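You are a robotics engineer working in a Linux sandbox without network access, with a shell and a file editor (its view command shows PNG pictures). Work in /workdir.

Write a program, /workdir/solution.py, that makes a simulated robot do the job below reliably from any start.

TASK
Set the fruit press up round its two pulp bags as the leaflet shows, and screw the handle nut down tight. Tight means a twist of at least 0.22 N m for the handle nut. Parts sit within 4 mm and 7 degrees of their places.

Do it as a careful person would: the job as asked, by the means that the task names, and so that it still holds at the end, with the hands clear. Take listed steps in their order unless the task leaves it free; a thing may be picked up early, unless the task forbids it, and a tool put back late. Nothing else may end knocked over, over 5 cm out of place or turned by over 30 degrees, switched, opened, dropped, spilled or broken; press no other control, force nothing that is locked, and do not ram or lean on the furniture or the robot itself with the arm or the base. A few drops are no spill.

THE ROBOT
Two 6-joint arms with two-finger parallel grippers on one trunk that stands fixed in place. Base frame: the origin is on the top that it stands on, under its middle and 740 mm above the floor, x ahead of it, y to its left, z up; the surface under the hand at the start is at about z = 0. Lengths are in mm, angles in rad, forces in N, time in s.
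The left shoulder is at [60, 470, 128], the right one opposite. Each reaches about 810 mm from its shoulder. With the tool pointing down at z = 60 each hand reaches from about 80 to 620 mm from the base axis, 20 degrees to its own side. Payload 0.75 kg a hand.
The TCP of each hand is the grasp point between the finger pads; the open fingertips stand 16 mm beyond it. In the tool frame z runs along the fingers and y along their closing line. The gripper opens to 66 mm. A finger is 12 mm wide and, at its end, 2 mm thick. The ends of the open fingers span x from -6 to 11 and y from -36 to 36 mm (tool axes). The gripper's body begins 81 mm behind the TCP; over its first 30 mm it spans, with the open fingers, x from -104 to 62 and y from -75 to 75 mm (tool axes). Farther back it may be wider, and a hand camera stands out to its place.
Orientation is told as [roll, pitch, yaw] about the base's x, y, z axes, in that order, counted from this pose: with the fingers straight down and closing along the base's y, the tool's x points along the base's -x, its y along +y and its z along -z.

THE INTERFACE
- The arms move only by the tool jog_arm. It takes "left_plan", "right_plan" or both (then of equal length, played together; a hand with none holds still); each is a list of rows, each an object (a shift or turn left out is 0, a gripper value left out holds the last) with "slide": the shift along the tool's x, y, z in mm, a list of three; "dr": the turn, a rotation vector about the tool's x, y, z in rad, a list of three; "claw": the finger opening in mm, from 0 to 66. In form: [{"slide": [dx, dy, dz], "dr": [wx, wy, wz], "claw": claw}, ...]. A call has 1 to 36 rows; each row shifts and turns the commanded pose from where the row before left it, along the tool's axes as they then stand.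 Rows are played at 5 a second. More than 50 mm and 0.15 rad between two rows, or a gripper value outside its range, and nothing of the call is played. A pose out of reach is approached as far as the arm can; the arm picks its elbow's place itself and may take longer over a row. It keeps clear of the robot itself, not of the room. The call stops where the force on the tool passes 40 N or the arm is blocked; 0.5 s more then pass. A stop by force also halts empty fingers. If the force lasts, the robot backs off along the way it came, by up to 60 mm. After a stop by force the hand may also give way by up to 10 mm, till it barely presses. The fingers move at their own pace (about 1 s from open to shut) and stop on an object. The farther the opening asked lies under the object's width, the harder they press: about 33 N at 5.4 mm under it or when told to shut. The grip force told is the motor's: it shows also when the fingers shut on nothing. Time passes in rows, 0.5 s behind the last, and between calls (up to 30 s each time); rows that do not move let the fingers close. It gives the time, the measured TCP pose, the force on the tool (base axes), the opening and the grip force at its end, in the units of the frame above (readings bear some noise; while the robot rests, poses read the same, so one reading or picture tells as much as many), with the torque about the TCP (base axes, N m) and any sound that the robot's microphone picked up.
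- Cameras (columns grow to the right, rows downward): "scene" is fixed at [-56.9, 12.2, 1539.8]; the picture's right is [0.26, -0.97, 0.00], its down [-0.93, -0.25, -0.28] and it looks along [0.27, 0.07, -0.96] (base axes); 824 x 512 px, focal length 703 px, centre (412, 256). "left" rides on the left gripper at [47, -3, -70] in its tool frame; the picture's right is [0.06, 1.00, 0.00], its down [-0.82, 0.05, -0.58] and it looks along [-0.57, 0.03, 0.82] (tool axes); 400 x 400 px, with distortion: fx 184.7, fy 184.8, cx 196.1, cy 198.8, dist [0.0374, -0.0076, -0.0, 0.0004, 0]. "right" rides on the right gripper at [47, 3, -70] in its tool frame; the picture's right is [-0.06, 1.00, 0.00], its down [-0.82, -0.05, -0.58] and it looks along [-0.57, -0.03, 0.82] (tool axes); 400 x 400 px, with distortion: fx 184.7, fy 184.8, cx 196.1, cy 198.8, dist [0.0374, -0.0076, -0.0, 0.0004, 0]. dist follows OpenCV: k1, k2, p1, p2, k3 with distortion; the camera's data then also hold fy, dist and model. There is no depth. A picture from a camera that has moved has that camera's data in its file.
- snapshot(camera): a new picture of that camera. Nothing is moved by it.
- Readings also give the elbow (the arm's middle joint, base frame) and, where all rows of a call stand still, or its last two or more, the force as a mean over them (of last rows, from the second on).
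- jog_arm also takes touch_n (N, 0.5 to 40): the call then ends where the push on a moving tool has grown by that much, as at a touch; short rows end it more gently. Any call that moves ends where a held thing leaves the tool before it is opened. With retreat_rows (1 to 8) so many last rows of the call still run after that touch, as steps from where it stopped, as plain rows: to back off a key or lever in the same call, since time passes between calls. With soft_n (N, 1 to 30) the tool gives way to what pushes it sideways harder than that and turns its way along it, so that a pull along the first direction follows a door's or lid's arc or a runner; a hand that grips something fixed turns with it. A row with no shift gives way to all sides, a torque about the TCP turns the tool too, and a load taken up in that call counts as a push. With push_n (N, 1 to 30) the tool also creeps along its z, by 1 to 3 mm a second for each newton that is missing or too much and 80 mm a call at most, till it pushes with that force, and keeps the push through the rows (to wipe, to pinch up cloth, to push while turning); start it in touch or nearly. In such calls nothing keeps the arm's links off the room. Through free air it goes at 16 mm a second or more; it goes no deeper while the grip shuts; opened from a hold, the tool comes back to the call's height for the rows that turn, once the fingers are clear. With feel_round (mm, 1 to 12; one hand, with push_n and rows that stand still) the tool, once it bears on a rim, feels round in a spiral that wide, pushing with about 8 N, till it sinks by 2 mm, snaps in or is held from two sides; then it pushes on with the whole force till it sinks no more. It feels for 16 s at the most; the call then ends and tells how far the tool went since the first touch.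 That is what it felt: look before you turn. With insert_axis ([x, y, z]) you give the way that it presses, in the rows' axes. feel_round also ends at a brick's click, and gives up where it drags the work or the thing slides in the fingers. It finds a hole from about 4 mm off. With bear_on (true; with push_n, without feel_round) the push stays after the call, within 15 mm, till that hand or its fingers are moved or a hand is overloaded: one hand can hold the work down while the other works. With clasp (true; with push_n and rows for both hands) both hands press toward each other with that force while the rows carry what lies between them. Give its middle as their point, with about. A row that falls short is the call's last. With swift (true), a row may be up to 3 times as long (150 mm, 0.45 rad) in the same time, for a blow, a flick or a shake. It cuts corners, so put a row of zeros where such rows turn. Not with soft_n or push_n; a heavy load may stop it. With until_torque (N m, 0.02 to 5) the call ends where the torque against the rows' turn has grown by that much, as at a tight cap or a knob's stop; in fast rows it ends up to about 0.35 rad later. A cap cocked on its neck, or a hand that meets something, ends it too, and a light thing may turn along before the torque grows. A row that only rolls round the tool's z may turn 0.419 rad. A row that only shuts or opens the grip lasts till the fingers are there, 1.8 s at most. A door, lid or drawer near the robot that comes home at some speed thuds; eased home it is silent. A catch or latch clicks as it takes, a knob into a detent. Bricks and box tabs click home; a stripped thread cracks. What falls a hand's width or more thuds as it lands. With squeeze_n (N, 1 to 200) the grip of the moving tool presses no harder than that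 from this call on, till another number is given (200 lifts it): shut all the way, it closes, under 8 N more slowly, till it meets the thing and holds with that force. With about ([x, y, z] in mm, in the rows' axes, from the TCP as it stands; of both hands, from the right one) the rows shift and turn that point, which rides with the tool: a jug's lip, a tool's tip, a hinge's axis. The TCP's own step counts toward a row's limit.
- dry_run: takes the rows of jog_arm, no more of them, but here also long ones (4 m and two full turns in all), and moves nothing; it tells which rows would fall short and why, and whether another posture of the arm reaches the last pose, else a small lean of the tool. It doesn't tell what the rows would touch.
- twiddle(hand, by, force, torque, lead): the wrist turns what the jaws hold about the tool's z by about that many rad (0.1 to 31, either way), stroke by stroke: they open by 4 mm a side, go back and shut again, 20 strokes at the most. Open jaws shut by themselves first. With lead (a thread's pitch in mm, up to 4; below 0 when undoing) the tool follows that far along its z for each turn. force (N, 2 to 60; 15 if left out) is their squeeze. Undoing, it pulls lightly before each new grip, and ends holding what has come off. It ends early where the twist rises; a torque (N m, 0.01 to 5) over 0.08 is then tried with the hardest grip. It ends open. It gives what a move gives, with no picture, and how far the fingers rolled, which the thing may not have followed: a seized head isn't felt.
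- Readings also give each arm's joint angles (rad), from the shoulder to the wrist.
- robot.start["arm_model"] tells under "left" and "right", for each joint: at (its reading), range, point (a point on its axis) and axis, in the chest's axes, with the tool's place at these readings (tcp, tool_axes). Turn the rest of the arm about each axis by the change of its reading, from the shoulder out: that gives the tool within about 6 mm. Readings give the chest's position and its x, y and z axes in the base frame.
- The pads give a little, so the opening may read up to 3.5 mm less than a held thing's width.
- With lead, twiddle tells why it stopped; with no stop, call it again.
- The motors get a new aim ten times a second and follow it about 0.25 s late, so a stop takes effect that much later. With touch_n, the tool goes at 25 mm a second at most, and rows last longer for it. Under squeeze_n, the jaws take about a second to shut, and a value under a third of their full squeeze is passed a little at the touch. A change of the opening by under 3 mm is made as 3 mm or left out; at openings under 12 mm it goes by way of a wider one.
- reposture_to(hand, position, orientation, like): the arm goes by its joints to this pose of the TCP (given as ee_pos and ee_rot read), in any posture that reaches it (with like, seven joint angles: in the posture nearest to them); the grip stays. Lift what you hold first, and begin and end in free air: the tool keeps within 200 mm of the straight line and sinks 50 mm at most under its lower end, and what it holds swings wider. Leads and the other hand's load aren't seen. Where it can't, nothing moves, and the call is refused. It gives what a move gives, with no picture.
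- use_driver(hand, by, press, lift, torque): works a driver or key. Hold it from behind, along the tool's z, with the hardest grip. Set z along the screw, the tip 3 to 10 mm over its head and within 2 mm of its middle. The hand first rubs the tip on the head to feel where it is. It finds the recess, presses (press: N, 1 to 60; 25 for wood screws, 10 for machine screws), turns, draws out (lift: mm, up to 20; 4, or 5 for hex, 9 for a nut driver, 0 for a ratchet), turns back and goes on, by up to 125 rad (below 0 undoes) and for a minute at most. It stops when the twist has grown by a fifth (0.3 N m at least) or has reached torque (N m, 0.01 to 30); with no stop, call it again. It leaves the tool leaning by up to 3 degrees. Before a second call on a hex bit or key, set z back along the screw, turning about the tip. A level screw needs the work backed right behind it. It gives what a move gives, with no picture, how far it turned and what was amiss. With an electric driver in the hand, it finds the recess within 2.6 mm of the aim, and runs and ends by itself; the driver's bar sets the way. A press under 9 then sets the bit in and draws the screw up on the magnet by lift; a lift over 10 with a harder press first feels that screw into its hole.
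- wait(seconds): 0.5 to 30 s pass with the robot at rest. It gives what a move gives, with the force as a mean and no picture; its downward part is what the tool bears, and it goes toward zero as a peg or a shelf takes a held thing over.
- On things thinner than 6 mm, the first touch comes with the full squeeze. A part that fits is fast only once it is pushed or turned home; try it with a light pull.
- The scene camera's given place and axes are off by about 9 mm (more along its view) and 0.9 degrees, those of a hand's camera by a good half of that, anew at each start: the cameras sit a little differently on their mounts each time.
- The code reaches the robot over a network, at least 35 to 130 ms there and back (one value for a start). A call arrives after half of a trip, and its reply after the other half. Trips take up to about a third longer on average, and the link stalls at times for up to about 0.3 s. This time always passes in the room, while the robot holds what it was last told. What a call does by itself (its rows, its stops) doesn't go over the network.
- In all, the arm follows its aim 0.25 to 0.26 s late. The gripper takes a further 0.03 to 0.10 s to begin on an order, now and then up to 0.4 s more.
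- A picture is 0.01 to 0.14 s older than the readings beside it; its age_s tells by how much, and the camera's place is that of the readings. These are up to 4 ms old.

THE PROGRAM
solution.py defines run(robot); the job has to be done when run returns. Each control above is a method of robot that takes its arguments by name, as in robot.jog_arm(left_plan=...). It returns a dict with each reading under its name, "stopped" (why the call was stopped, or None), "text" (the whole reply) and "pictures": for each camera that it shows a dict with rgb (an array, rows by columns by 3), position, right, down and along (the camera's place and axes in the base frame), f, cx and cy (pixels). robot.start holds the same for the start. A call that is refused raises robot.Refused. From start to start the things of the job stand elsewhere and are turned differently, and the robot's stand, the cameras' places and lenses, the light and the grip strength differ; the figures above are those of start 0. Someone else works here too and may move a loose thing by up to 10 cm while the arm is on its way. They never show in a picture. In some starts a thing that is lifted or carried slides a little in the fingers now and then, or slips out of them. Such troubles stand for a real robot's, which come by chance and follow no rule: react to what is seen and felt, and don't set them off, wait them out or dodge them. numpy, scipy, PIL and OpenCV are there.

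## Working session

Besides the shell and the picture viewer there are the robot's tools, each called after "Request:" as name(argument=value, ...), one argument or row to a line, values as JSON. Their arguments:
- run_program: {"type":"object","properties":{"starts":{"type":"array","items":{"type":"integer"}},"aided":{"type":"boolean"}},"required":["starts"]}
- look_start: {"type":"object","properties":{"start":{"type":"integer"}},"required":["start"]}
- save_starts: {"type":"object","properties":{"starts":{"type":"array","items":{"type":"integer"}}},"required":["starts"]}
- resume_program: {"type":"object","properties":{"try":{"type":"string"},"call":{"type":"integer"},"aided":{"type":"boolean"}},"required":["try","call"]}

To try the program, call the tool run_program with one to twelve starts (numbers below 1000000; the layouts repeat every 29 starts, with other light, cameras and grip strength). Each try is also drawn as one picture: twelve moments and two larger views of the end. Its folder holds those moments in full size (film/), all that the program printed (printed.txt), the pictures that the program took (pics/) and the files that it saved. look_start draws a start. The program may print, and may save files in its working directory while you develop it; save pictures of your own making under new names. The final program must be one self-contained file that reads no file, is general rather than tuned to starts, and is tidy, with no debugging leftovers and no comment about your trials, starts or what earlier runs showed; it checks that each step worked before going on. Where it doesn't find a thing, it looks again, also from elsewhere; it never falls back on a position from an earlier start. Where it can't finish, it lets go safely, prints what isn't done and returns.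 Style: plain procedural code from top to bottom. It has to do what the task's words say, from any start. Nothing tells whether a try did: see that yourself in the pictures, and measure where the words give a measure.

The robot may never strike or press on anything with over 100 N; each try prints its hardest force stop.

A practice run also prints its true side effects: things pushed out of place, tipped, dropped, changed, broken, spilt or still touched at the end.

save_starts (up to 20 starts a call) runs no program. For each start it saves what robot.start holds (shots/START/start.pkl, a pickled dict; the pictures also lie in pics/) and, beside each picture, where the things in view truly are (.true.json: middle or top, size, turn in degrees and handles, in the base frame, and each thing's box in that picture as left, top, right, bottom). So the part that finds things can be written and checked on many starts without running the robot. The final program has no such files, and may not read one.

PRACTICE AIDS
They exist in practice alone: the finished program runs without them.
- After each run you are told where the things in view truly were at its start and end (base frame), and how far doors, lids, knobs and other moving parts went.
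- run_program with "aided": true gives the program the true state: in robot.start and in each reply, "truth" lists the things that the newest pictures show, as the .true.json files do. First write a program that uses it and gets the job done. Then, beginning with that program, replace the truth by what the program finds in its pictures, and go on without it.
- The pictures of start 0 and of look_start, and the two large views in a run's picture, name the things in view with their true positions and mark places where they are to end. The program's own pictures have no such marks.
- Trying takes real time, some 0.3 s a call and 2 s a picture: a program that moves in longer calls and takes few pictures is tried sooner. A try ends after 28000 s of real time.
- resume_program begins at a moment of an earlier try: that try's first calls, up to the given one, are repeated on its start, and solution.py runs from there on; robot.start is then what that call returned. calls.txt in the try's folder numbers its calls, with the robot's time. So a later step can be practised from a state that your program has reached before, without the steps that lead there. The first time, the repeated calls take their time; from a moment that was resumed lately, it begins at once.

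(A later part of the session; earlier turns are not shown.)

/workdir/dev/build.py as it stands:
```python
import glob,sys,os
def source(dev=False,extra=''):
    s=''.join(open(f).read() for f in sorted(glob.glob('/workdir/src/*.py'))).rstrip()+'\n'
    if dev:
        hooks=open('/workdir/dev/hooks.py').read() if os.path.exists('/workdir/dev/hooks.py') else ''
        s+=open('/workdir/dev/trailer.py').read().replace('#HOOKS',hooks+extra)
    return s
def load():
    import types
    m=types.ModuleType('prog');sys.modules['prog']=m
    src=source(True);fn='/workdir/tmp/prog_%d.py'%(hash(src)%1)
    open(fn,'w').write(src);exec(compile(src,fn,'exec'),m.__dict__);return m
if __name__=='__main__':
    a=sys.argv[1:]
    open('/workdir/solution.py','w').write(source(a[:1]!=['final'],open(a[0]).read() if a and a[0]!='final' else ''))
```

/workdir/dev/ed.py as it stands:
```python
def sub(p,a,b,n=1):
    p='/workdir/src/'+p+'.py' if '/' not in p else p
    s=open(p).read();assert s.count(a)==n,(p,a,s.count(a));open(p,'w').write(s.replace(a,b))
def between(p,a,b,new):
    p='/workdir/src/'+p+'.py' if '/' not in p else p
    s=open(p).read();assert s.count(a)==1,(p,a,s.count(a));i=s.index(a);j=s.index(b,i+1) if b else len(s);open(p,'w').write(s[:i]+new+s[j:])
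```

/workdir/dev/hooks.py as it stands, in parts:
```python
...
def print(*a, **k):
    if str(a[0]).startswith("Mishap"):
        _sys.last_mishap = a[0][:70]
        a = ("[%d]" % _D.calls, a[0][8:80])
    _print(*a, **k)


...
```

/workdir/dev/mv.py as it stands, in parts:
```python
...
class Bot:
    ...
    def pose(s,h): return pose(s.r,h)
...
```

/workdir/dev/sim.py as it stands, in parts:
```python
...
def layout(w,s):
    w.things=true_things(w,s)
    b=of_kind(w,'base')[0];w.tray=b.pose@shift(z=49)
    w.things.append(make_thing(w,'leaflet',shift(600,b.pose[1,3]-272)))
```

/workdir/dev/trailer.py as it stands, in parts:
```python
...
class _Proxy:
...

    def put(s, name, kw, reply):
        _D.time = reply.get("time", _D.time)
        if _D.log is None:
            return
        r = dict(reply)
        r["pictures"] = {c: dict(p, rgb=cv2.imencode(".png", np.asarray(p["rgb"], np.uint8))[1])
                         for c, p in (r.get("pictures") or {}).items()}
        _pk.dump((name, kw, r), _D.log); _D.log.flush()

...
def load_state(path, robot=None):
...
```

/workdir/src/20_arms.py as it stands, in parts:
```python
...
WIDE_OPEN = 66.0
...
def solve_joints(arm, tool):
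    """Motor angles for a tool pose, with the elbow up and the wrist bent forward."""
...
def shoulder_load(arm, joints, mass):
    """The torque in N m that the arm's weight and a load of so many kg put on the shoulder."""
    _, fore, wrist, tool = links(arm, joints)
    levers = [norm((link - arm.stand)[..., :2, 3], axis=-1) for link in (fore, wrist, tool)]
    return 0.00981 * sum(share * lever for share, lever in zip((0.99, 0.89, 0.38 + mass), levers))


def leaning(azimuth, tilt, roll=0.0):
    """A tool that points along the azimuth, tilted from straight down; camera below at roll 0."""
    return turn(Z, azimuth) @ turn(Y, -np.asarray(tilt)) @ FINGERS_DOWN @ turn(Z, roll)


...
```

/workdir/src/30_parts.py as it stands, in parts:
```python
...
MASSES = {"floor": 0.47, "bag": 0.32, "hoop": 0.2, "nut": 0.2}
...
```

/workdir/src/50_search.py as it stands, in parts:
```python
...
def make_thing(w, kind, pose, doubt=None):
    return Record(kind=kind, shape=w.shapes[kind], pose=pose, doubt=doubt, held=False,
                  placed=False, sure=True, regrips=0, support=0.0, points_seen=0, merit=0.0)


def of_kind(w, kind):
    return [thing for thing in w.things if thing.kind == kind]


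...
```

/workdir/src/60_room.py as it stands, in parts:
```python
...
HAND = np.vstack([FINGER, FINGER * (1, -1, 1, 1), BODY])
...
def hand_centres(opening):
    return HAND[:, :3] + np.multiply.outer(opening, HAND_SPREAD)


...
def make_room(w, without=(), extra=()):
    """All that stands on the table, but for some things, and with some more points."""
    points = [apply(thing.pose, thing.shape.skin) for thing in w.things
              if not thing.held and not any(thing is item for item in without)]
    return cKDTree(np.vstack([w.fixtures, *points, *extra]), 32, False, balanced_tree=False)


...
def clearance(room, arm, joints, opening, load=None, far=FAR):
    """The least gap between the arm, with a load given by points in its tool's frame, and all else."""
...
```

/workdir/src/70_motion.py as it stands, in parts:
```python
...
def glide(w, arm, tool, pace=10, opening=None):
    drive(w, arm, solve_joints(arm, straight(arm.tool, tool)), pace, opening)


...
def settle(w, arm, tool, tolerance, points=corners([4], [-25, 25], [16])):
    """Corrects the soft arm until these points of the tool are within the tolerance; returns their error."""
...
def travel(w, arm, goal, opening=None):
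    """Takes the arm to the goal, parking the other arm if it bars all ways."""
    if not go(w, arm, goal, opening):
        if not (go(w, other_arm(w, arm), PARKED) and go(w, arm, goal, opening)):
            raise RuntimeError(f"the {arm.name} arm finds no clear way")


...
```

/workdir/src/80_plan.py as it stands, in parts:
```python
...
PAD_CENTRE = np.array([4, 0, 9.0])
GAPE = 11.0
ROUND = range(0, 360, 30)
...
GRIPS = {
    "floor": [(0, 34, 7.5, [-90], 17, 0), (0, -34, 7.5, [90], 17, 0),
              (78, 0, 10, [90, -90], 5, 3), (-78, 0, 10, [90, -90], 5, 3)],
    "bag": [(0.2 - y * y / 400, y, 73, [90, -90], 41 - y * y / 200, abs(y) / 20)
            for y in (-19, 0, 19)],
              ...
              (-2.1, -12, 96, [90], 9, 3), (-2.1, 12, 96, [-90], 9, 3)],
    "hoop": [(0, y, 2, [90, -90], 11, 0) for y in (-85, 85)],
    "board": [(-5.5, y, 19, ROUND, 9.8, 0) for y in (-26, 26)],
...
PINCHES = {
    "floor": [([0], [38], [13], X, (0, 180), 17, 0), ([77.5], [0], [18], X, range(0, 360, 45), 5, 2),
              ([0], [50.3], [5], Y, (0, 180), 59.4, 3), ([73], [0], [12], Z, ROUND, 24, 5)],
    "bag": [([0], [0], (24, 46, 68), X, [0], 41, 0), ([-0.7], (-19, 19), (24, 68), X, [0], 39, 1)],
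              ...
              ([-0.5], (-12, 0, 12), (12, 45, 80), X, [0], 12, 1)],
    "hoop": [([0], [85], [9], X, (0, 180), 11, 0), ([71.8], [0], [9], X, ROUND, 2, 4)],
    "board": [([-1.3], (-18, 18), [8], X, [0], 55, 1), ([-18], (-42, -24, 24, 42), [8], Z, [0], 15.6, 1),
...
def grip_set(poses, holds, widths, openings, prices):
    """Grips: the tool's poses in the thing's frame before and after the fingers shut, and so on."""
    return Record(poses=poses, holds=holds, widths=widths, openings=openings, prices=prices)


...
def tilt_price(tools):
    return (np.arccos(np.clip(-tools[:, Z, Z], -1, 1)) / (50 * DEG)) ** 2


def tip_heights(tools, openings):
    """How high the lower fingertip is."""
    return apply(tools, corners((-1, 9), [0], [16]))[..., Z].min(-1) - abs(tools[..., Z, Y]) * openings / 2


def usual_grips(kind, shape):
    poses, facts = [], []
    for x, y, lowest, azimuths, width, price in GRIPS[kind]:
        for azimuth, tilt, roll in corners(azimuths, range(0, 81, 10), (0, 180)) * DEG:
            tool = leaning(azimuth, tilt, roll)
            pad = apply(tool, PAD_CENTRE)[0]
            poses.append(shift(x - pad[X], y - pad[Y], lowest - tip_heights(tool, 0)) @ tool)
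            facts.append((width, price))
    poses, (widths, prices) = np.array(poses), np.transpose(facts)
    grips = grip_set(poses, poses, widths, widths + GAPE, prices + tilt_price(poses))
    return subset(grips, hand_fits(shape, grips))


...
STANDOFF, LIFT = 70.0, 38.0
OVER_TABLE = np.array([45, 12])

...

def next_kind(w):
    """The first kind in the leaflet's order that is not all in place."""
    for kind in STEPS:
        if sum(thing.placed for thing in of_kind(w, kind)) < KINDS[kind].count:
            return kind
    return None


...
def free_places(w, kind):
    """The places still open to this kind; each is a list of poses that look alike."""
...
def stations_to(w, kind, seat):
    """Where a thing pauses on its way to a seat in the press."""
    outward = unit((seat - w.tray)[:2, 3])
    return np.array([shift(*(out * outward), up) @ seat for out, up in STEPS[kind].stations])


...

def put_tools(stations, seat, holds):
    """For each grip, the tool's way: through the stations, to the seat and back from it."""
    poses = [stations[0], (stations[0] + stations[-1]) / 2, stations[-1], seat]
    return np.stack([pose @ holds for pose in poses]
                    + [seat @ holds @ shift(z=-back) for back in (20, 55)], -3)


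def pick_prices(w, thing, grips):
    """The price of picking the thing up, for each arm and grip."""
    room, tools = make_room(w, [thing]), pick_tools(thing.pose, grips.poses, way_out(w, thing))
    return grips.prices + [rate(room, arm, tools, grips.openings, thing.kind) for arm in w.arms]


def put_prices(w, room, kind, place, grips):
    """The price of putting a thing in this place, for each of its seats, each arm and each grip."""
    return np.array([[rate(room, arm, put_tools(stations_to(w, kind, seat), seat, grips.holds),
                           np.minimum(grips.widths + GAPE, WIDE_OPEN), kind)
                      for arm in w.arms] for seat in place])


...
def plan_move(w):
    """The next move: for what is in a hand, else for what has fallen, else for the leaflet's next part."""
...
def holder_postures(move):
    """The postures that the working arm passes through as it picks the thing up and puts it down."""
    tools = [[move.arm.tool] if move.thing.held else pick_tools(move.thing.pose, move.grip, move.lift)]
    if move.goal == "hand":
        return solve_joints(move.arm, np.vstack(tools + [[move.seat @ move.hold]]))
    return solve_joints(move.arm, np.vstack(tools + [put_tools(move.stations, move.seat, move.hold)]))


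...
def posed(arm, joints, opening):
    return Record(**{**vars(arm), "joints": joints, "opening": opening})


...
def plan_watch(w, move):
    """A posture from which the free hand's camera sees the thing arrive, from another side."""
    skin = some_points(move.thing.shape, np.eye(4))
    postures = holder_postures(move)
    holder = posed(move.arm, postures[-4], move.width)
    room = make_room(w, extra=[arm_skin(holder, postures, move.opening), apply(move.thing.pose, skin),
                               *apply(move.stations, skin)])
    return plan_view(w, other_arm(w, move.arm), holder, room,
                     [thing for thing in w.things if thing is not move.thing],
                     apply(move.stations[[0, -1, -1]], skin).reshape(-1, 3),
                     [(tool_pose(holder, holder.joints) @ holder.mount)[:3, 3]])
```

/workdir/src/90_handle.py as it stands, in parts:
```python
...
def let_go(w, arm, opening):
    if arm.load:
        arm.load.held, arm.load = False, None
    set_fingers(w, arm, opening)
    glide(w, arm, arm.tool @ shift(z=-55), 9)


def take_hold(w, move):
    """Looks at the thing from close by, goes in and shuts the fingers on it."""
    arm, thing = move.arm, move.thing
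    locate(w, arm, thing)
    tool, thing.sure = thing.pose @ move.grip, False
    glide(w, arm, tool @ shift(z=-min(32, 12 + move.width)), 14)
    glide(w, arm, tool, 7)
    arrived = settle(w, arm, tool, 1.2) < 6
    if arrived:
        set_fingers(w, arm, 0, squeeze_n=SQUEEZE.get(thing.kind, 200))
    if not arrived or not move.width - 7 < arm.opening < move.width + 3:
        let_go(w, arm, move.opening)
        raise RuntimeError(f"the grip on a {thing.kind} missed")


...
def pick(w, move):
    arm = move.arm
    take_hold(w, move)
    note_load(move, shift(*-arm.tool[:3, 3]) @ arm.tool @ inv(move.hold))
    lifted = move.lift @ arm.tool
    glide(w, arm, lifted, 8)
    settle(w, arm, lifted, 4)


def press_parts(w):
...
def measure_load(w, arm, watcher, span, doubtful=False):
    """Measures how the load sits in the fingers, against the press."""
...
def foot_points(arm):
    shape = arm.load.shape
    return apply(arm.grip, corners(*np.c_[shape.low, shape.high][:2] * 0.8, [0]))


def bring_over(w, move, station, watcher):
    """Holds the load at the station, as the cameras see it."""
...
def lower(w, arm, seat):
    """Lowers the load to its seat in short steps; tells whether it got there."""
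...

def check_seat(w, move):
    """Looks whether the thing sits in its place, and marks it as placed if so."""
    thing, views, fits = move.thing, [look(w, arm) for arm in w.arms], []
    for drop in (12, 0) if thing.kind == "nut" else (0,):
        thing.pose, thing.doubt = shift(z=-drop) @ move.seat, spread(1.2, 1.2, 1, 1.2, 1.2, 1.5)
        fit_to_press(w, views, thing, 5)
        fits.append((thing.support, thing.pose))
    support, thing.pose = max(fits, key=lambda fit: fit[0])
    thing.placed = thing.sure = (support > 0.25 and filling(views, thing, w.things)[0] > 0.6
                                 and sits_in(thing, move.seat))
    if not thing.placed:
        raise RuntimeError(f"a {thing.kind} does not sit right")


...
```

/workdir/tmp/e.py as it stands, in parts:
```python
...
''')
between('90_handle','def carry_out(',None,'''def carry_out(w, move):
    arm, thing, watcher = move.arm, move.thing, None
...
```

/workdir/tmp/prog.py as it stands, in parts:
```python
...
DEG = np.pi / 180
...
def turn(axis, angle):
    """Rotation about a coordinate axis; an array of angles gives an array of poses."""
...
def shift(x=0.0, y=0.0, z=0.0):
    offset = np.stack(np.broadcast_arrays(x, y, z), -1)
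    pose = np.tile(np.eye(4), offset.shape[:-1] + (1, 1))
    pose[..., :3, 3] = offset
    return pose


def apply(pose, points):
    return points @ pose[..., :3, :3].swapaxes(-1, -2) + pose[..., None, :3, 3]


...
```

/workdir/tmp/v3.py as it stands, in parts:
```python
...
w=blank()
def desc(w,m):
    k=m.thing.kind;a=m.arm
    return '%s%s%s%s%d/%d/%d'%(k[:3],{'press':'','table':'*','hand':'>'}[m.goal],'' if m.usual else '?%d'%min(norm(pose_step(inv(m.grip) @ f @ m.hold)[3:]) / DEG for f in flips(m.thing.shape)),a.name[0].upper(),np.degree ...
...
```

```bash
cd /workdir && python - <<'EOF'
import sys;sys.path.insert(0,'dev')
from ed import *
sub('80_plan','''    "floor": [(0, 34, 7.5, [-90], 17, 0), (0, -34, 7.5, [90], 17, 0),
              (78, 0, 10, [90, -90], 5, 3), (-78, 0, 10, [90, -90], 5, 3)],
''','''    "floor": [(x, y, 7.5, [azimuth], 56.5, 0) for x, azimuth in ((-4, 0), (4, 180)) for y in (-51.75, 51.75)]
             + [(0, 30, 7.5, [-90], 17, 3), (0, -30, 7.5, [90], 17, 3)],
''')
sub('80_plan','''[(0, y, 2, [90, -90], 11, 0) for y in (-85, 85)],''','''[(0, y, 7.6, [0, 180], 22.7, 0) for y in (-82.15, 82.15)],''')
sub('80_plan','''    "floor": [([0], [38], [13], X, (0, 180), 17, 0), ([77.5], [0], [18], X, range(0, 360, 45), 5, 2),
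              ([0], [50.3], [5], Y, (0, 180), 59.4, 3), ([73], [0], [12], Z, ROUND, 24, 5)],''','''    "floor": [([0], [34], [13], X, (0, 180), 17, 2), ([77.5], [0], [18], X, range(0, 360, 45), 5, 7),
              ([0], [50.3], [5], Y, (0, 180), 59.4, 1), ([73], [0], [12], Z, ROUND, 24, 5)],''')
sub('80_plan','''    "hoop": [([0], [85], [9], X, (0, 180), 11, 0), ([71.8], [0], [9], X, ROUND, 2, 4)],''','''    "hoop": [([0], [82.15], [9], Y, (0, 180), 22.7, 0), ([0], [82], [9], X, (0, 180), 11, 5),
             ([71.8], [0], [9], X, ROUND, 2, 4)],''')
sub('80_plan','''grips = grip_set(poses, poses, widths, widths + GAPE, prices + tilt_price(poses))''','''grips = grip_set(poses, poses, widths, np.minimum(widths + GAPE, WIDE_OPEN), prices + tilt_price(poses))''')
between('80_plan','OVER_TABLE = ','def next_kind','''OVER_TABLE = np.array([45, 12, 0])

# In the leaflet's order. For each kind: its offset from the spindle and height over the tray, the
# turns about the spindle that give its places, and the stations on the way there, each as the
# distance outward from the place, the height above it and the outward lean in degrees. The first
# two are clear of the press; at the last the fingers open. A board goes in aslant, so that its rim
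# spreads the staves; the hoop is let go once it is round their tips.
STEPS = {kind: Record(offset=offset, turns=turns, stations=stations)
         for kind, offset, turns, stations in (
    ("floor", (0, 0, 1.2), [0], [(0, 216, 0), (0, 11, 0), (0, 0, 0)]),
    ("bag", (31.5, 0, 7), [0, 180], [(30, 39, 0), (0, 20, 0), (0, 0, 0)]),
    ("stave", (66.5, 0, 7.2), range(0, 360, 45), [(28, 33, 0), (0, 21, 0), (0, 0, 0)]),
    ("hoop", (0, 0, 101.6), [0], [(0, 118, 0), (0, 31, 0), (0, 19.5, 0)]),
    ("board", (29.5, 0, 99.3), [0, 180],
     [(20, 55, 20), (-2.4, 42, 20), (-2.4, 14, 20), (0.7, 18, 0), (0, 0, 0)]),
    ("block", (0, 26, 115), [0, 180], [(18, 42, 0), (0, 28, 0), (0, 0, 0)]),
    ("plate", (0, 0, 149.1), [0], [(0, 70, 0), (0, 59, 0), (0, 0, 0)]),
    ("washer", (0, 0, 171), [0], [(0, 48, 0), (0, 37, 0), (0, 0, 0)]),
    ("nut", (0, 0, 194.6), [0], [(0, 26, 0), (0, 14, 0), (0, 0, 0)]))}


''')
sub('80_plan','''    return np.array([shift(*(out * outward), up) @ seat for out, up in STEPS[kind].stations])''','''    return np.array([shift(*(out * outward), up) @ seat @ turn(Y, lean * DEG)
                     for out, up, lean in STEPS[kind].stations])''')
between('80_plan','def put_tools','def pick_prices','''def put_tools(stations, holds):
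    """For each grip, the tool's way: through the stations and back from the last."""
    poses = [stations[0], (stations[0] + stations[1]) / 2, *stations[1:]]
    return np.stack([pose @ holds for pose in poses]
                    + [poses[-1] @ holds @ shift(z=-back) for back in (20, 55)], -3)


''')
sub('80_plan','put_tools(stations_to(w, kind, seat), seat, grips.holds)','put_tools(stations_to(w, kind, seat), grips.holds)')
sub('80_plan','put_tools(move.stations, move.seat, move.hold)','put_tools(move.stations, move.hold)')
sub('80_plan','holder = posed(move.arm, postures[-4], move.width)','holder = posed(move.arm, solve_joints(move.arm, move.stations[1] @ move.hold), move.width)')
sub('80_plan','move.stations[[0, -1, -1]]','move.stations[[0, 1, 1]]')
sub('90_handle','not move.width - 7 < arm.opening < move.width + 3:','not move.width - 7 < arm.opening < max(move.width + 3, move.opening - 8):')
sub('90_handle','''    settle(w, arm, lifted, 4)
''','''    settle(w, arm, lifted, 4)
    arm.held_width = arm.opening
''')
between('90_handle','def put(','def check_seat','''def enter(w, arm, stations):
    """Lowers the load to the last station; one that goes in aslant is levelled on the way."""
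    for aslant, level in zip(stations[:-1:2], stations[1::2]):
        if not lower(w, arm, aslant):
            return False
        glide(w, arm, level @ inv(arm.grip), 4)
    return lower(w, arm, stations[-1])


def put(w, move, watcher):
    arm, (far, near, *rest) = move.arm, move.stations
    travel(w, arm, solve_joints(arm, far @ inv(arm.grip)))
    measure_load(w, arm, watcher, 10)
    settle(w, arm, far @ inv(arm.grip), 2 if move.goal == "press" else 6, foot_points(arm))
    for attempt in range(4):
        glide(w, arm, near @ inv(arm.grip), 6)
        bring_over(w, move, near, watcher)
        if enter(w, arm, rest):
            return let_go(w, arm, move.opening)
    raise RuntimeError(f"a {move.thing.kind} does not go down into its place")


''')
EOF
grep -n "stations\|put_tools" src/*.py dev/*.py | grep -v "^src/80_plan" | cut -c1-160; cat dev/sim.py | head -60; cat dev/trailer.py 2>/dev/null | head -150
```

```text
src/30_parts.py:143:    stations = [0, 6, 12, 18]
src/30_parts.py:144:    notch = np.c_[np.interp(range(19), stations, [0.84, 9.5, 9.5, 0.84]),
src/30_parts.py:145:                  np.interp(range(19), stations, [-9.7, -9.7, 9.7, 9.7])]
src/90_handle.py:179:def enter(w, arm, stations):
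src/90_handle.py:181:    for aslant, level in zip(stations[:-1:2], stations[1::2]):
src/90_handle.py:185:    return lower(w, arm, stations[-1])
src/90_handle.py:189:    arm, (far, near, *rest) = move.arm, move.stations
src/99_run.py:12:    if move.stations is not None and norm(thing.pose[:2, 3] - move.seat[:2, 3]) < 15:
src/99_run.py:13:        for station in move.stations[::-1]:
dev/models.py:23:    rim = arc(R, np.arccos(f / R), 19);stations = [0, 6, 12, 18]
dev/models.py:24:    notch = np.c_[np.interp(range(19), stations, [f, nx, nx, f]), np.interp(range(19), stations, [-ny,-ny,ny,ny])]
from surv import *
def blank():
    w=Record(shapes={k:v.make() for k,v in KINDS.items()},things=[],arms=[],fixtures=fixtures())
    w.grips={k:usual_grips(k,w.shapes[k]) for k in GRIPS}
    for name,s in (('left',-1),('right',1)):
        a=Record(name=name,sense=s,stand=shift(60,-470.*s,128),offsets=np.zeros(6),opening=66.,load=None,failures=[],mount=np.eye(4));set_joints(a,PARKED);w.arms.append(a)
    return w
def layout(w,s):
    w.things=true_things(w,s)
    b=of_kind(w,'base')[0];w.tray=b.pose@shift(z=49)
    w.things.append(make_thing(w,'leaflet',shift(600,b.pose[1,3]-272)))


# ================================================================ DEV ONLY
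import pickle as _pk, time as _tm, os as _os, traceback as _tb, sys as _sys
np.set_printoptions(precision=2, suppress=True, linewidth=220)
_D = Record(calls=0, time=0.0, cpu0=_tm.process_time(), log=None, n=0)


def say(*a):
    print(f"[{_D.calls} {_D.time:.0f}s]", *a, flush=True)


class _Proxy:
    def __init__(s, robot):
        s.r, s.start, s.Refused = robot, robot.start, getattr(robot, "Refused", Exception)
        s.put("start", {}, robot.start)

    def put(s, name, kw, reply):
        _D.time = reply.get("time", _D.time)
        if _D.log is None:
            return
        r = dict(reply)
        r["pictures"] = {c: dict(p, rgb=cv2.imencode(".png", np.asarray(p["rgb"], np.uint8))[1])
                         for c, p in (r.get("pictures") or {}).items()}
        _pk.dump((name, kw, r), _D.log); _D.log.flush()

    def __getattr__(s, name):
        def call(**kw):
            reply = getattr(s.r, name)(**kw)
            _D.calls += 1
            s.put(name, kw, reply)
            return reply
        return call


class _Pickler(_pk.Pickler):
    def persistent_id(s, o):
        return next((k for k, v in s.shapes.items() if v is o), None) if isinstance(o, Record) else None


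def save_state(w, tag):
    if _D.log is not None:
        with open(f"state_{tag}.pkl", "wb") as f:
            p = _Pickler(f)
            p.shapes = w.shapes
            p.dump({k: v for k, v in vars(w).items() if k not in ("robot", "shapes", "grips", "fixtures")})


def load_state(path, robot=None):
    if not hasattr(_D, "shapes"):
        _D.shapes = {k: e.make() for k, e in KINDS.items()}
        _D.grips, _D.fixtures = {k: usual_grips(k, _D.shapes[k]) for k in GRIPS}, fixtures()
    u = _pk.Unpickler(open(path, "rb") if isinstance(path, str) else __import__("io").BytesIO(path))
    u.persistent_load = _D.shapes.get
    w = Record(**{"attempt": None, "last_spot": None, "surveys": 1, "move": None, **u.load()}, robot=robot, fixtures=_D.fixtures, shapes=_D.shapes, grips=_D.grips)
    for t in w.things + ([w.move.thing] if w.move else []):
        t.shape, t.sure = w.shapes[t.kind], getattr(t, "sure", True)
    for a in w.arms:
        a.failures = getattr(a, "failures", [])
    return w


def _hook(name, after=None, before=None):
    if name not in globals():
        return
    f = globals()[name]

    def g(*a, **k):
        if before:
            before(*a, **k)
        r = f(*a, **k)
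        if after:
            after(r, *a, **k)
        return r
    globals()[name] = g


_hook("map_table", lambda r, w, v: say("map", len(w.things), "cpu %.0f" % (_tm.process_time() - _D.cpu0),
      " ".join("%s %.2f" % (t.kind[:2], t.merit) for t in w.things if t.merit < 0.4)))
#HOOKS
_run = run


def run(robot, record=True):
    _D.log = open("log.pkl", "wb") if record else None
    try:
        _run(_Proxy(robot))
    except Exception:
        say("CRASH", _tb.format_exc()[-600:])
    say("END cpu %.0f" % (_tm.process_time() - _D.cpu0), "MB", __import__("resource").getrusage(0).ru_maxrss // 1024)
```

```bash
cd /workdir && sed -i 's/\[(0, 30, 7.5, \[-90\], 17, 3), (0, -30, 7.5, \[90\], 17, 3)\]/[(0, 34, 7.5, [-90], 17, 3), (0, -34, 7.5, [90], 17, 3)]/' src/80_plan.py && python dev/build.py && nproc && cat > tmp/c1.py <<'EOF'
import sys;sys.path.insert(0,'dev');sys.path.insert(0,'tmp')
from v3 import *
for s in map(int,sys.argv[1:]):
    layout(w,s);t=time.time();out=[]
    fs=[f for f in glob.glob('runs/*/state_01_floor*') if int(f.split('/')[1].split('start')[1])%29==s]
    if fs: w.things=[make_thing(w,x.kind,x.pose) for x in load_state(sorted(fs)[-1]).things]
    w.tray=w.things[0].pose@shift(z=49)
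    while next_kind(w):
        kind=next_kind(w)
        m=plan_move(w) if kind in('floor','hoop','board') else None
        if not m:
            if kind in('floor','hoop','board'): out.append('FAIL '+kind)
            x=[x for x in of_kind(w,kind) if not x.placed]
            if not x: x=[make_thing(w,kind,None)];w.things+=x
            x[0].pose=free_places(w,kind)[0][0];x[0].placed=True;continue
        k=m.thing.kind
        sl=shoulder_load(m.arm,holder_postures(m),MASSES.get(k,0)).max()
        gap=clearance(make_room(w,[m.thing]),m.arm,holder_postures(m)[4:],m.opening).min() if m.goal=='press' else 0
        out.append(desc(w,m)+(',%.1f'%sl if sl>11.5 else '')+' g%.1f'%gap)
        m.thing.pose=m.seat;m.thing.placed=m.goal=='press';m.thing.regrips+=m.goal!='press'
        if m.thing.regrips>3: out.append('LOOP');m.thing.placed=True
    print(s,len(w.things),round(time.time()-t),' | '.join(out),flush=True)
EOF
(for g in "0 1 2 3 4 5 6" "7 8 9 10 11 12 13" "14 15 16 17 18 19 20" "21 22 23 24 25 26 27 28"; do timeout 500 python tmp/c1.py $g > tmp/c1_$(echo $g|cut -d' ' -f1).txt 2>&1 & done; wait); cat tmp/c1_0.txt tmp/c1_7.txt tmp/c1_14.txt tmp/c1_21.txt
```

```text
2
0 22 3 floL30/30/17 g6.7 | hooL20/20/22 g1.9 | boaR30/30/9 g4.9 | boa*R0/0/9 g0.0 | boaL30/30/9 g4.9
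1 22 2 floL40/40/17 g4.9 | hooL20/20/22 g2.0 | boaR30/30/9 g8.4 | boa*R0/0/9 g0.0 | boaL40/40/9 g4.0
2 22 3 bag*?41R46/70/41 g0.0 | floL40/40/56 g1.7 | hooL20/20/22 g1.9 | boaR20/20/9 g10.2 | boaL40/40/9 g3.3
3 22 1 floL40/40/56 g1.7 | hooL20/20/22 g2.0 | boaR30/30/9 g8.4 | boaR50/50/9 g1.9
4 22 1 floL30/30/17 g6.7 | hooL30/30/22 g1.8 | boaR10/10/9 g10.5 | boaR40/40/9 g3.9
5 22 2 floL30/30/17 g7.0 | hooL20/20/22 g2.0 | boaL20/20/9 g10.2 | boa*R0/0/9 g0.0 | boaL30/30/9 g4.9
6 22 1 floR40/40/56,11.6 g1.7 | hooL50/50/22 g1.7 | boaR10/10/9 g10.5 | boaR30/30/9 g5.0
7 22 4 flo*L10/10/56 g0.0 | floL30/30/17 g6.7 | hooL20/20/22 g2.0 | boaR30/30/9 g8.4 | boa*R0/0/9 g0.0 | boaL30/30/9 g4.9
8 22 6 bag*?24L51/30/41 g0.0 | floL30/30/56 g1.0 | hooL20/20/22 g2.0 | boaL10/10/9 g10.5 | boa*R0/0/9 g0.0 | boaL30/30/9 g4.9
9 22 2 floL40/40/56 g1.7 | hooL20/20/22 g2.0 | boaR30/30/9 g8.4 | boa*R0/0/9 g0.0 | boaL30/30/9 g3.9
10 22 3 bag*?40L47/70/41 g0.0 | floL30/30/17 g6.7 | hooL20/20/22 g2.0 | boaR30/30/9 g8.4 | boa*R0/0/9 g0.0 | boaL40/40/9 g4.0
11 22 1 floL30/30/17 g6.7 | hooL20/20/22 g2.0 | boaR20/20/9 g10.2 | boaR40/40/9 g3.2
12 22 2 bag*?41R47/70/41 g0.0 | floL40/40/56 g1.7 | hooL20/20/22 g2.0 | boaR30/30/9 g8.4 | boa*R0/0/9 g0.0 | boaL30/30/9 g4.9
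13 22 2 bag*?41R46/70/41 g0.0 | floL30/30/17 g6.7 | hooL20/20/22 g1.9 | boaL10/10/9 g10.5 | boa*R0/0/9 g0.0 | boaL30/30/9 g4.9
14 22 3 floL30/30/17 g6.7 | hooL20/20/22 g2.0 | boaL30/30/9 g8.4 | boa*R0/0/9 g0.0 | boaL30/30/9 g4.9
15 22 1 floL30/30/17 g6.7 | hooL20/20/22 g2.0 | boaR20/20/9 g10.2 | boaR40/40/9 g3.9
16 22 2 floL40/40/17 g4.9 | hooL20/20/22 g1.9 | boaR40/40/9 g5.2 | boa*R0/0/9 g0.0 | boaL30/30/9 g4.9
17 21 3 flo*L0/0/56 g0.0 | floL40/40/56 g1.7 | hooL20/20/22 g2.0 | boaR20/20/9 g5.6 | boaR30/30/9 g5.0
18 22 2 floL40/40/56 g1.7 | hooL20/20/22 g2.0 | boaR30/30/9 g8.4 | boa*R0/0/9 g0.0 | boaL40/40/9 g4.0
19 22 2 floL30/30/17 g6.7 | hooL20/20/22 g2.0 | boaR40/40/9 g3.3 | boa*R0/0/9 g0.0 | boaL40/40/9 g4.0
20 22 1 floL30/30/17 g6.7 | hooL20/20/22 g2.0 | boaR20/20/9 g10.2 | boaR40/40/9 g3.2
21 22 3 floR40/40/56 g1.3 | hoo*L0/0/22 g0.0 | hooR10/10/22 g1.6 | boaR10/10/9 g11.0 | boaR30/30/9 g5.0
22 22 4 floL30/30/17 g6.7 | hooL20/20/22 g2.0 | boaR30/30/9 g8.4 | boaL50/50/9 g1.8
23 22 1 floL30/30/17 g6.7 | hooL20/20/22 g2.0 | boaR30/30/9 g8.4 | boaL30/30/9 g4.9
24 22 3 floL30/30/17 g6.7 | hooL20/20/22 g2.0 | boaR30/30/9 g8.4 | boa*R0/0/9 g0.0 | boaL20/20/9 g6.5
25 22 1 floL30/30/17 g6.7 | hooL30/30/22 g1.7 | boaR10/10/9 g10.5 | boaR20/20/9 g6.5
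26 22 2 floL40/40/56 g1.7 | hooL20/20/22 g2.0 | boaR30/30/9 g8.4 | boa*R0/0/9 g0.0 | boaL40/40/9 g4.0
27 22 2 floL30/30/17 g7.0 | hooL20/20/22 g2.0 | boaL40/40/9 g4.0 | boa*R0/0/9 g0.0 | boaR30/30/9 g8.4
28 22 1 floL30/30/17 g6.7 | hooL20/20/22 g2.0 | boaR20/20/9 g6.5 | boaR50/50/9 g1.9
```

```bash
cd /workdir && cat > tmp/c2.py <<'EOF'
import sys;sys.path.insert(0,'dev');sys.path.insert(0,'tmp')
from v3 import *
layout(w,3)
base=of_kind(w,'base')[0]
sk=base.shape.skin
sp=cKDTree(sk[norm(sk[:,:2],axis=1)<30]);rim=cKDTree(sk[norm(sk[:,:2],axis=1)>=30])
seat=shift(z=50.2)
for x0 in (-4,-6,0):
 for tilt in (20,30,40,50,60):
  for roll in (0,180):
    tool=leaning(0,tilt*DEG,roll*DEG);pad=apply(tool,PAD_CENTRE)[0]
    g=shift(x0-pad[0],51.75-pad[1],7.5-tip_heights(tool,0))@tool
    out=[]
    for op in (56.5,62,66):
        c=apply(seat@g,hand_centres(op))
        out.append('%.1f/%.1f'%((sp.query(c)[0]-HAND[:,3]).min(),(rim.query(c)[0]-HAND[:,3]).min()))
    fit=(cKDTree(w.shapes['floor'].skin).query(apply(g,hand_centres(66.)))[0]-HAND[:,3]).min()
    print(x0,tilt,roll,*out,'fit %.1f'%fit)
EOF
timeout 100 python tmp/c2.py
```

```text
-4 20 0 -9.3/8.8 -11.0/8.8 -11.0/8.9 fit 1.6
-4 20 180 -4.8/8.7 -6.0/8.8 -6.5/8.9 fit 1.5
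-4 30 0 -2.7/8.8 -3.9/8.8 -4.3/8.8 fit 1.8
-4 30 180 3.3/8.8 2.1/8.8 1.0/8.8 fit 1.7
-4 40 0 3.1/8.8 2.4/8.8 1.3/8.8 fit 1.7
-4 40 180 3.1/8.7 2.4/8.7 1.7/7.7 fit 1.6
-4 50 0 2.5/-4.5 1.8/-4.5 1.8/-4.5 fit 1.7
-4 50 180 2.5/4.8 1.7/3.8 1.7/3.3 fit 1.5
-4 60 0 2.2/-17.1 1.4/-17.1 1.6/-17.1 fit 0.0
-4 60 180 2.2/-3.3 1.3/-3.2 1.5/-3.6 fit -7.6
-6 20 0 -8.7/8.8 -10.2/8.8 -10.9/8.9 fit 1.9
-6 20 180 -3.2/8.8 -4.1/8.8 -4.6/8.8 fit 1.8
-6 30 0 -1.0/8.8 -2.0/8.8 -2.4/9.0 fit 1.6
-6 30 180 4.0/8.7 2.8/8.7 1.7/8.9 fit 1.6
-6 40 0 4.2/8.9 2.8/8.9 1.8/8.9 fit 1.7
-6 40 180 4.2/8.8 2.8/8.5 1.7/7.3 fit 1.6
-6 50 0 3.5/-4.3 2.7/-4.3 1.7/-4.3 fit 1.6
-6 50 180 3.5/4.5 2.6/3.5 1.6/3.0 fit 1.0
-6 60 0 2.8/-15.3 2.1/-15.3 1.8/-15.3 fit -0.9
-6 60 180 2.8/-3.1 2.0/-3.3 1.6/-3.7 fit -8.2
0 20 0 -12.1/8.8 -12.1/8.8 -12.1/8.8 fit 1.6
0 20 180 -7.7/8.7 -9.6/8.7 -10.0/8.7 fit 1.6
0 30 0 -5.5/8.9 -7.5/8.9 -8.2/8.9 fit 1.7
0 30 180 -0.3/8.8 -1.3/8.8 -2.3/8.8 fit 1.6
0 40 0 1.3/8.8 -0.4/8.8 -1.5/8.8 fit 1.7
0 40 180 2.6/8.7 1.8/8.7 0.9/8.5 fit 1.6
0 50 0 2.4/-4.5 1.6/-4.5 1.1/-4.5 fit 1.6
0 50 180 2.3/5.7 1.5/4.5 1.7/3.7 fit 1.5
0 60 0 2.3/-17.4 1.4/-17.4 1.6/-17.4 fit 0.8
0 60 180 2.2/-3.3 1.3/-3.2 1.5/-3.3 fit -4.6
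```

```bash
cd /workdir && sed -i 's/\[(0, 34, 7.5, \[-90\], 17, 3), (0, -34, 7.5, \[90\], 17, 3)\]/[(0, 34, 7.5, [-90], 17, 10), (0, -34, 7.5, [90], 17, 10)]/; s/((-4, 0), (4, 180))/((-5, 0), (5, 180))/; s/(\[0\], \[34\], \[13\], X, (0, 180), 17, 2)/([0], [34], [13], X, (0, 180), 17, 5)/' src/80_plan.py && python dev/build.py && sed -i "s/if kind in('floor','hoop','board') else None/if kind in KS else None/; s/if kind in('floor','hoop','board'): out/if kind in KS: out/; s/^for s in map/import os;KS=os.environ.get('KS','floor,hoop,board').split(',')\nfor s in map/" tmp/c1.py && (KS=floor timeout 500 python tmp/c1.py $(seq 0 14) > tmp/c1_0.txt 2>&1 & KS=floor timeout 500 python tmp/c1.py $(seq 15 28) > tmp/c1_7.txt 2>&1; wait); cat tmp/c1_0.txt tmp/c1_7.txt
```

```text
0 22 1 floL30/30/56 g1.7
1 22 0 floL40/40/56 g1.7
2 22 1 bag*?41R46/70/41 g0.0 | floL40/40/56 g1.8
3 22 0 floL30/30/56 g1.7
4 22 0 floL40/40/56 g1.7
5 22 0 floL30/30/56 g1.7
6 22 0 floR40/40/56,11.7 g1.7
7 22 0 flo*L10/10/56 g0.0 | floL30/30/56 g1.7
8 22 2 bag*?24L51/30/41 g0.0 | floL30/30/56 g1.7
9 22 0 floL30/30/56 g1.7
10 22 1 bag*?40L47/70/41 g0.0 | flo*L0/0/56 g0.0 | floL30/30/56 g1.7
11 22 1 floL30/30/56 g1.7
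12 22 1 bag*?41R47/70/41 g0.0 | floL30/30/56 g1.7
13 22 1 bag*?41R46/70/41 g0.0 | floL30/30/56 g1.7
14 22 0 floL40/40/56 g1.7
15 22 1 floL30/30/56 g1.7
16 22 0 floL30/30/56 g1.7
17 21 1 flo*L0/0/56 g0.0 | floL30/30/56 g1.7
18 22 0 floL30/30/56 g1.7
19 22 0 floL30/30/56 g1.7
20 22 0 floL30/30/56 g1.7
21 22 0 floR40/40/56 g1.7
22 22 1 floL30/30/56 g1.7
23 22 0 floL30/30/56 g1.7
24 22 0 floL40/40/56 g1.8
25 22 0 floL40/40/56 g1.7
26 22 0 floL40/40/56 g1.8
27 22 0 floL30/30/56 g1.7
28 22 0 floL30/30/56 g1.7
```

```bash
cd /workdir && (timeout 550 python tmp/v8.py 4 > tmp/o1.txt 2>&1 & timeout 550 python tmp/v8.py 7 > tmp/o2.txt 2>&1; wait); tail -5 tmp/o1.txt | cut -c1-250; tail -5 tmp/o2.txt | cut -c1-250; cat dev/hooks.py 2>/dev/null | head -80; ls dev
```

```text
[0 0s] tighten 0.50
4 True cpu 28 sim 950 calls 394 pics 146 noroute 0 travels 72 [10, 12, 12, 14, 14, 14, 14, 15, 15, 15] strokes 19
[0 0s] tighten 0.50
7 True cpu 33 sim 1049 calls 426 pics 155 noroute 0 travels 85 [10, 12, 12, 13, 14, 14, 14, 15, 15, 15] strokes 16
_T = Record(f=None)


def tr(*a):
    if _T.f is None:
        _T.f = open("trace.txt", "w") if _D.log else _sys.stdout
    print(f"[{_D.calls} {_D.time:.0f}]", *a, file=_T.f, flush=True)


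def _d(a, b):
    s = pose_step(inv(a) @ b)
    return "(%.1f %.1f %.1f | %.1f %.1f %.1f)" % (*s[:3], *(s[3:] / DEG))


def _p(t):
    return "%s %.2f at %s up %s" % (t.kind, t.merit, middle_of(t).round(), t.pose[2, :3].round(2)) if t else None


def _plan0(w):
    _D.n += 1
    save_state(w, "%02d_%s_c%d" % (_D.n, next_kind(w), _D.calls))


def _plan1(w, m):
    tr("==== MOVE", _D.n, m.thing.kind, m.arm.name, m.goal, "usual" if m.usual else "held" if m.arm.load else "AWKWARD slant %.0f" % min(norm(pose_step(inv(m.grip) @ f @ m.hold)[3:]) / DEG for f in flips(m.thing.shape)),
       "tilt %.0f/%.0f w %.0f" % (np.arccos(-(m.thing.pose @ m.grip)[2, 2]) / DEG, np.arccos(-(m.seat @ m.hold)[2, 2]) / DEG, m.width), "from", middle_of(m.thing).round(), "to", m.seat[:3, 3].round(),
       "lift", m.lift[:3, 3].round(), "cpu %.0f" % (_tm.process_time() - _D.cpu0))


_hook("plan_move", None, _plan0)
_hook("carry_out", None, _plan1)
_hook("locate", lambda r, w, a, t: tr("locate", _d(_T.p, t.pose), "merit %.2f" % t.merit),
      lambda w, a, t: setattr(_T, "p", t.pose))
_hook("fit_to_press", lambda r, w, v, t, s, c=None: tr("fit" if c else "CHECK", _d(_T.p, t.pose), "sup %.2f n %d" % (t.support, t.points_seen),
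      "views", *["%.2f/%d" % (x.support, x.points_seen) + _d(tool_pose(x.arm, x.joints) @ x.arm.mount, x.pose) for x in v]),
      lambda w, v, t, s, c=None: setattr(_T, "p", t.pose))
_hook("check_seat", lambda r, w, m: tr("seated", _d(m.seat, m.thing.pose)))
_hook("settle", lambda r, w, a, tool, *p: tr("settle %d calls" % (_D.calls - _T.c), "%.1f" % r),
      lambda *a: setattr(_T, "c", _D.calls))
_hook("glide", lambda r, w, a, tool, *p: tr("   glide %.0f" % norm((_T.g - tool)[:3, 3]), "err", ((a.tool @ inv(tool) @ _T.f0(a, tool)) - _T.f0(a, tool))[:3, 3].round(1), "F", a.force, "Tz %.2f" % a.torque[2]),
      lambda w, a, *p: setattr(_T, "g", a.tool))
_T.f0 = lambda a, tool: tool @ a.grip if a.load else tool
_hook("set_fingers", lambda r, w, a, o, **k: tr("fingers", a.name, o, "->", a.opening))
_hook("go", lambda r, w, a, g, *o: tr("travel", r, a.name, "err %.1f" % norm((a.tool - tool_pose(a, g))[:3, 3])))
_hook("find_route", lambda r, *a: tr("   route", None if r is None else "%d pts mingap %.0f" % (len(r[1]), r[1].min())))
_hook("lower", lambda r, w, a, seat: tr("lower", r, _d(seat, a.load.pose)))
_hook("jiggle", lambda r, w, a: tr("jiggle z", a.load.pose[2, 3].round(1)))

_hook("work_on", None, lambda w, s: (tr("RECOVER", s, _sys.last_mishap), save_state(w, "rec_c%d" % _D.calls)))
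_sys.last_mishap = None
_print = print


def print(*a, **k):
    if str(a[0]).startswith("Mishap"):
        _sys.last_mishap = a[0][:70]
        a = ("[%d]" % _D.calls, a[0][8:80])
    _print(*a, **k)


_hook("screw_down", None, lambda w: (tr("==== SCREW"), save_state(w, "screw_c%d" % _D.calls)))
_hook("grip_hub", lambda r, w, wr, nut: tr("hub h %.1f" % height_over(nut, w.tray), "sup %.2f" % nut.support))
_hook("turn_hub", lambda r, w, wr, *a, **k: tr("stroke", r, "az %.0f" % ((hub_azimuth(w, wr) - wr.azimuths[0]) / DEG), "T", wr.arm.torque, "F", wr.arm.force))
_hook("tighten", lambda r, w, wr: say("tighten %.2f" % r))
_hook("jog", lambda r, *a, **k: r and tr("STOP", r))
_hook("seek_load", lambda r, w, a, v: tr("seek_load", _d(shift(*PAD_CENTRE), inv(a.tool) @ a.load.pose @ inv(a.grip) @ shift(*PAD_CENTRE))))
_hook("filling", lambda r, v, t, s: _sys._getframe(2).f_code.co_name in ("check_seat", "recheck_placed") and tr("fill %.2f %.1f" % r))
_hook("seek", lambda r, w, v, k, s, *a: tr("SEEK", k, len(v), "views", len(s), "spots:", _p(r), "cpu %.0f" % (_tm.process_time() - _D.cpu0)))
_hook("recheck", lambda r, w, v, t: (not t.sure or not any(t is x for x in w.things)) and tr("RECHECK", _p(t), "doubted" if any(t is x for x in w.things) else "gone"))
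_hook("recheck_placed", lambda r, w, v, t: t.placed or tr("UNPLACED", _p(t)))
_hook("look_closely", lambda r, w, t: tr("CLOSELY", r, r and w.things[-1].placed), lambda w, t: save_state(w, "close_c%d" % _D.calls))
_hook("survey", None, lambda w, m: tr("SURVEY missing", missing(w)))
P.py
__pycache__
build.py
cases.py
ed.py
fake.py
fit.py
hooks.py
kin.py
logs.py
mkbench.py
models.py
mv.py
pics.py
plot.py
replay.py
shapefit.py
sheet.py
sim.py
surv.py
trailer.py
truth.py
```

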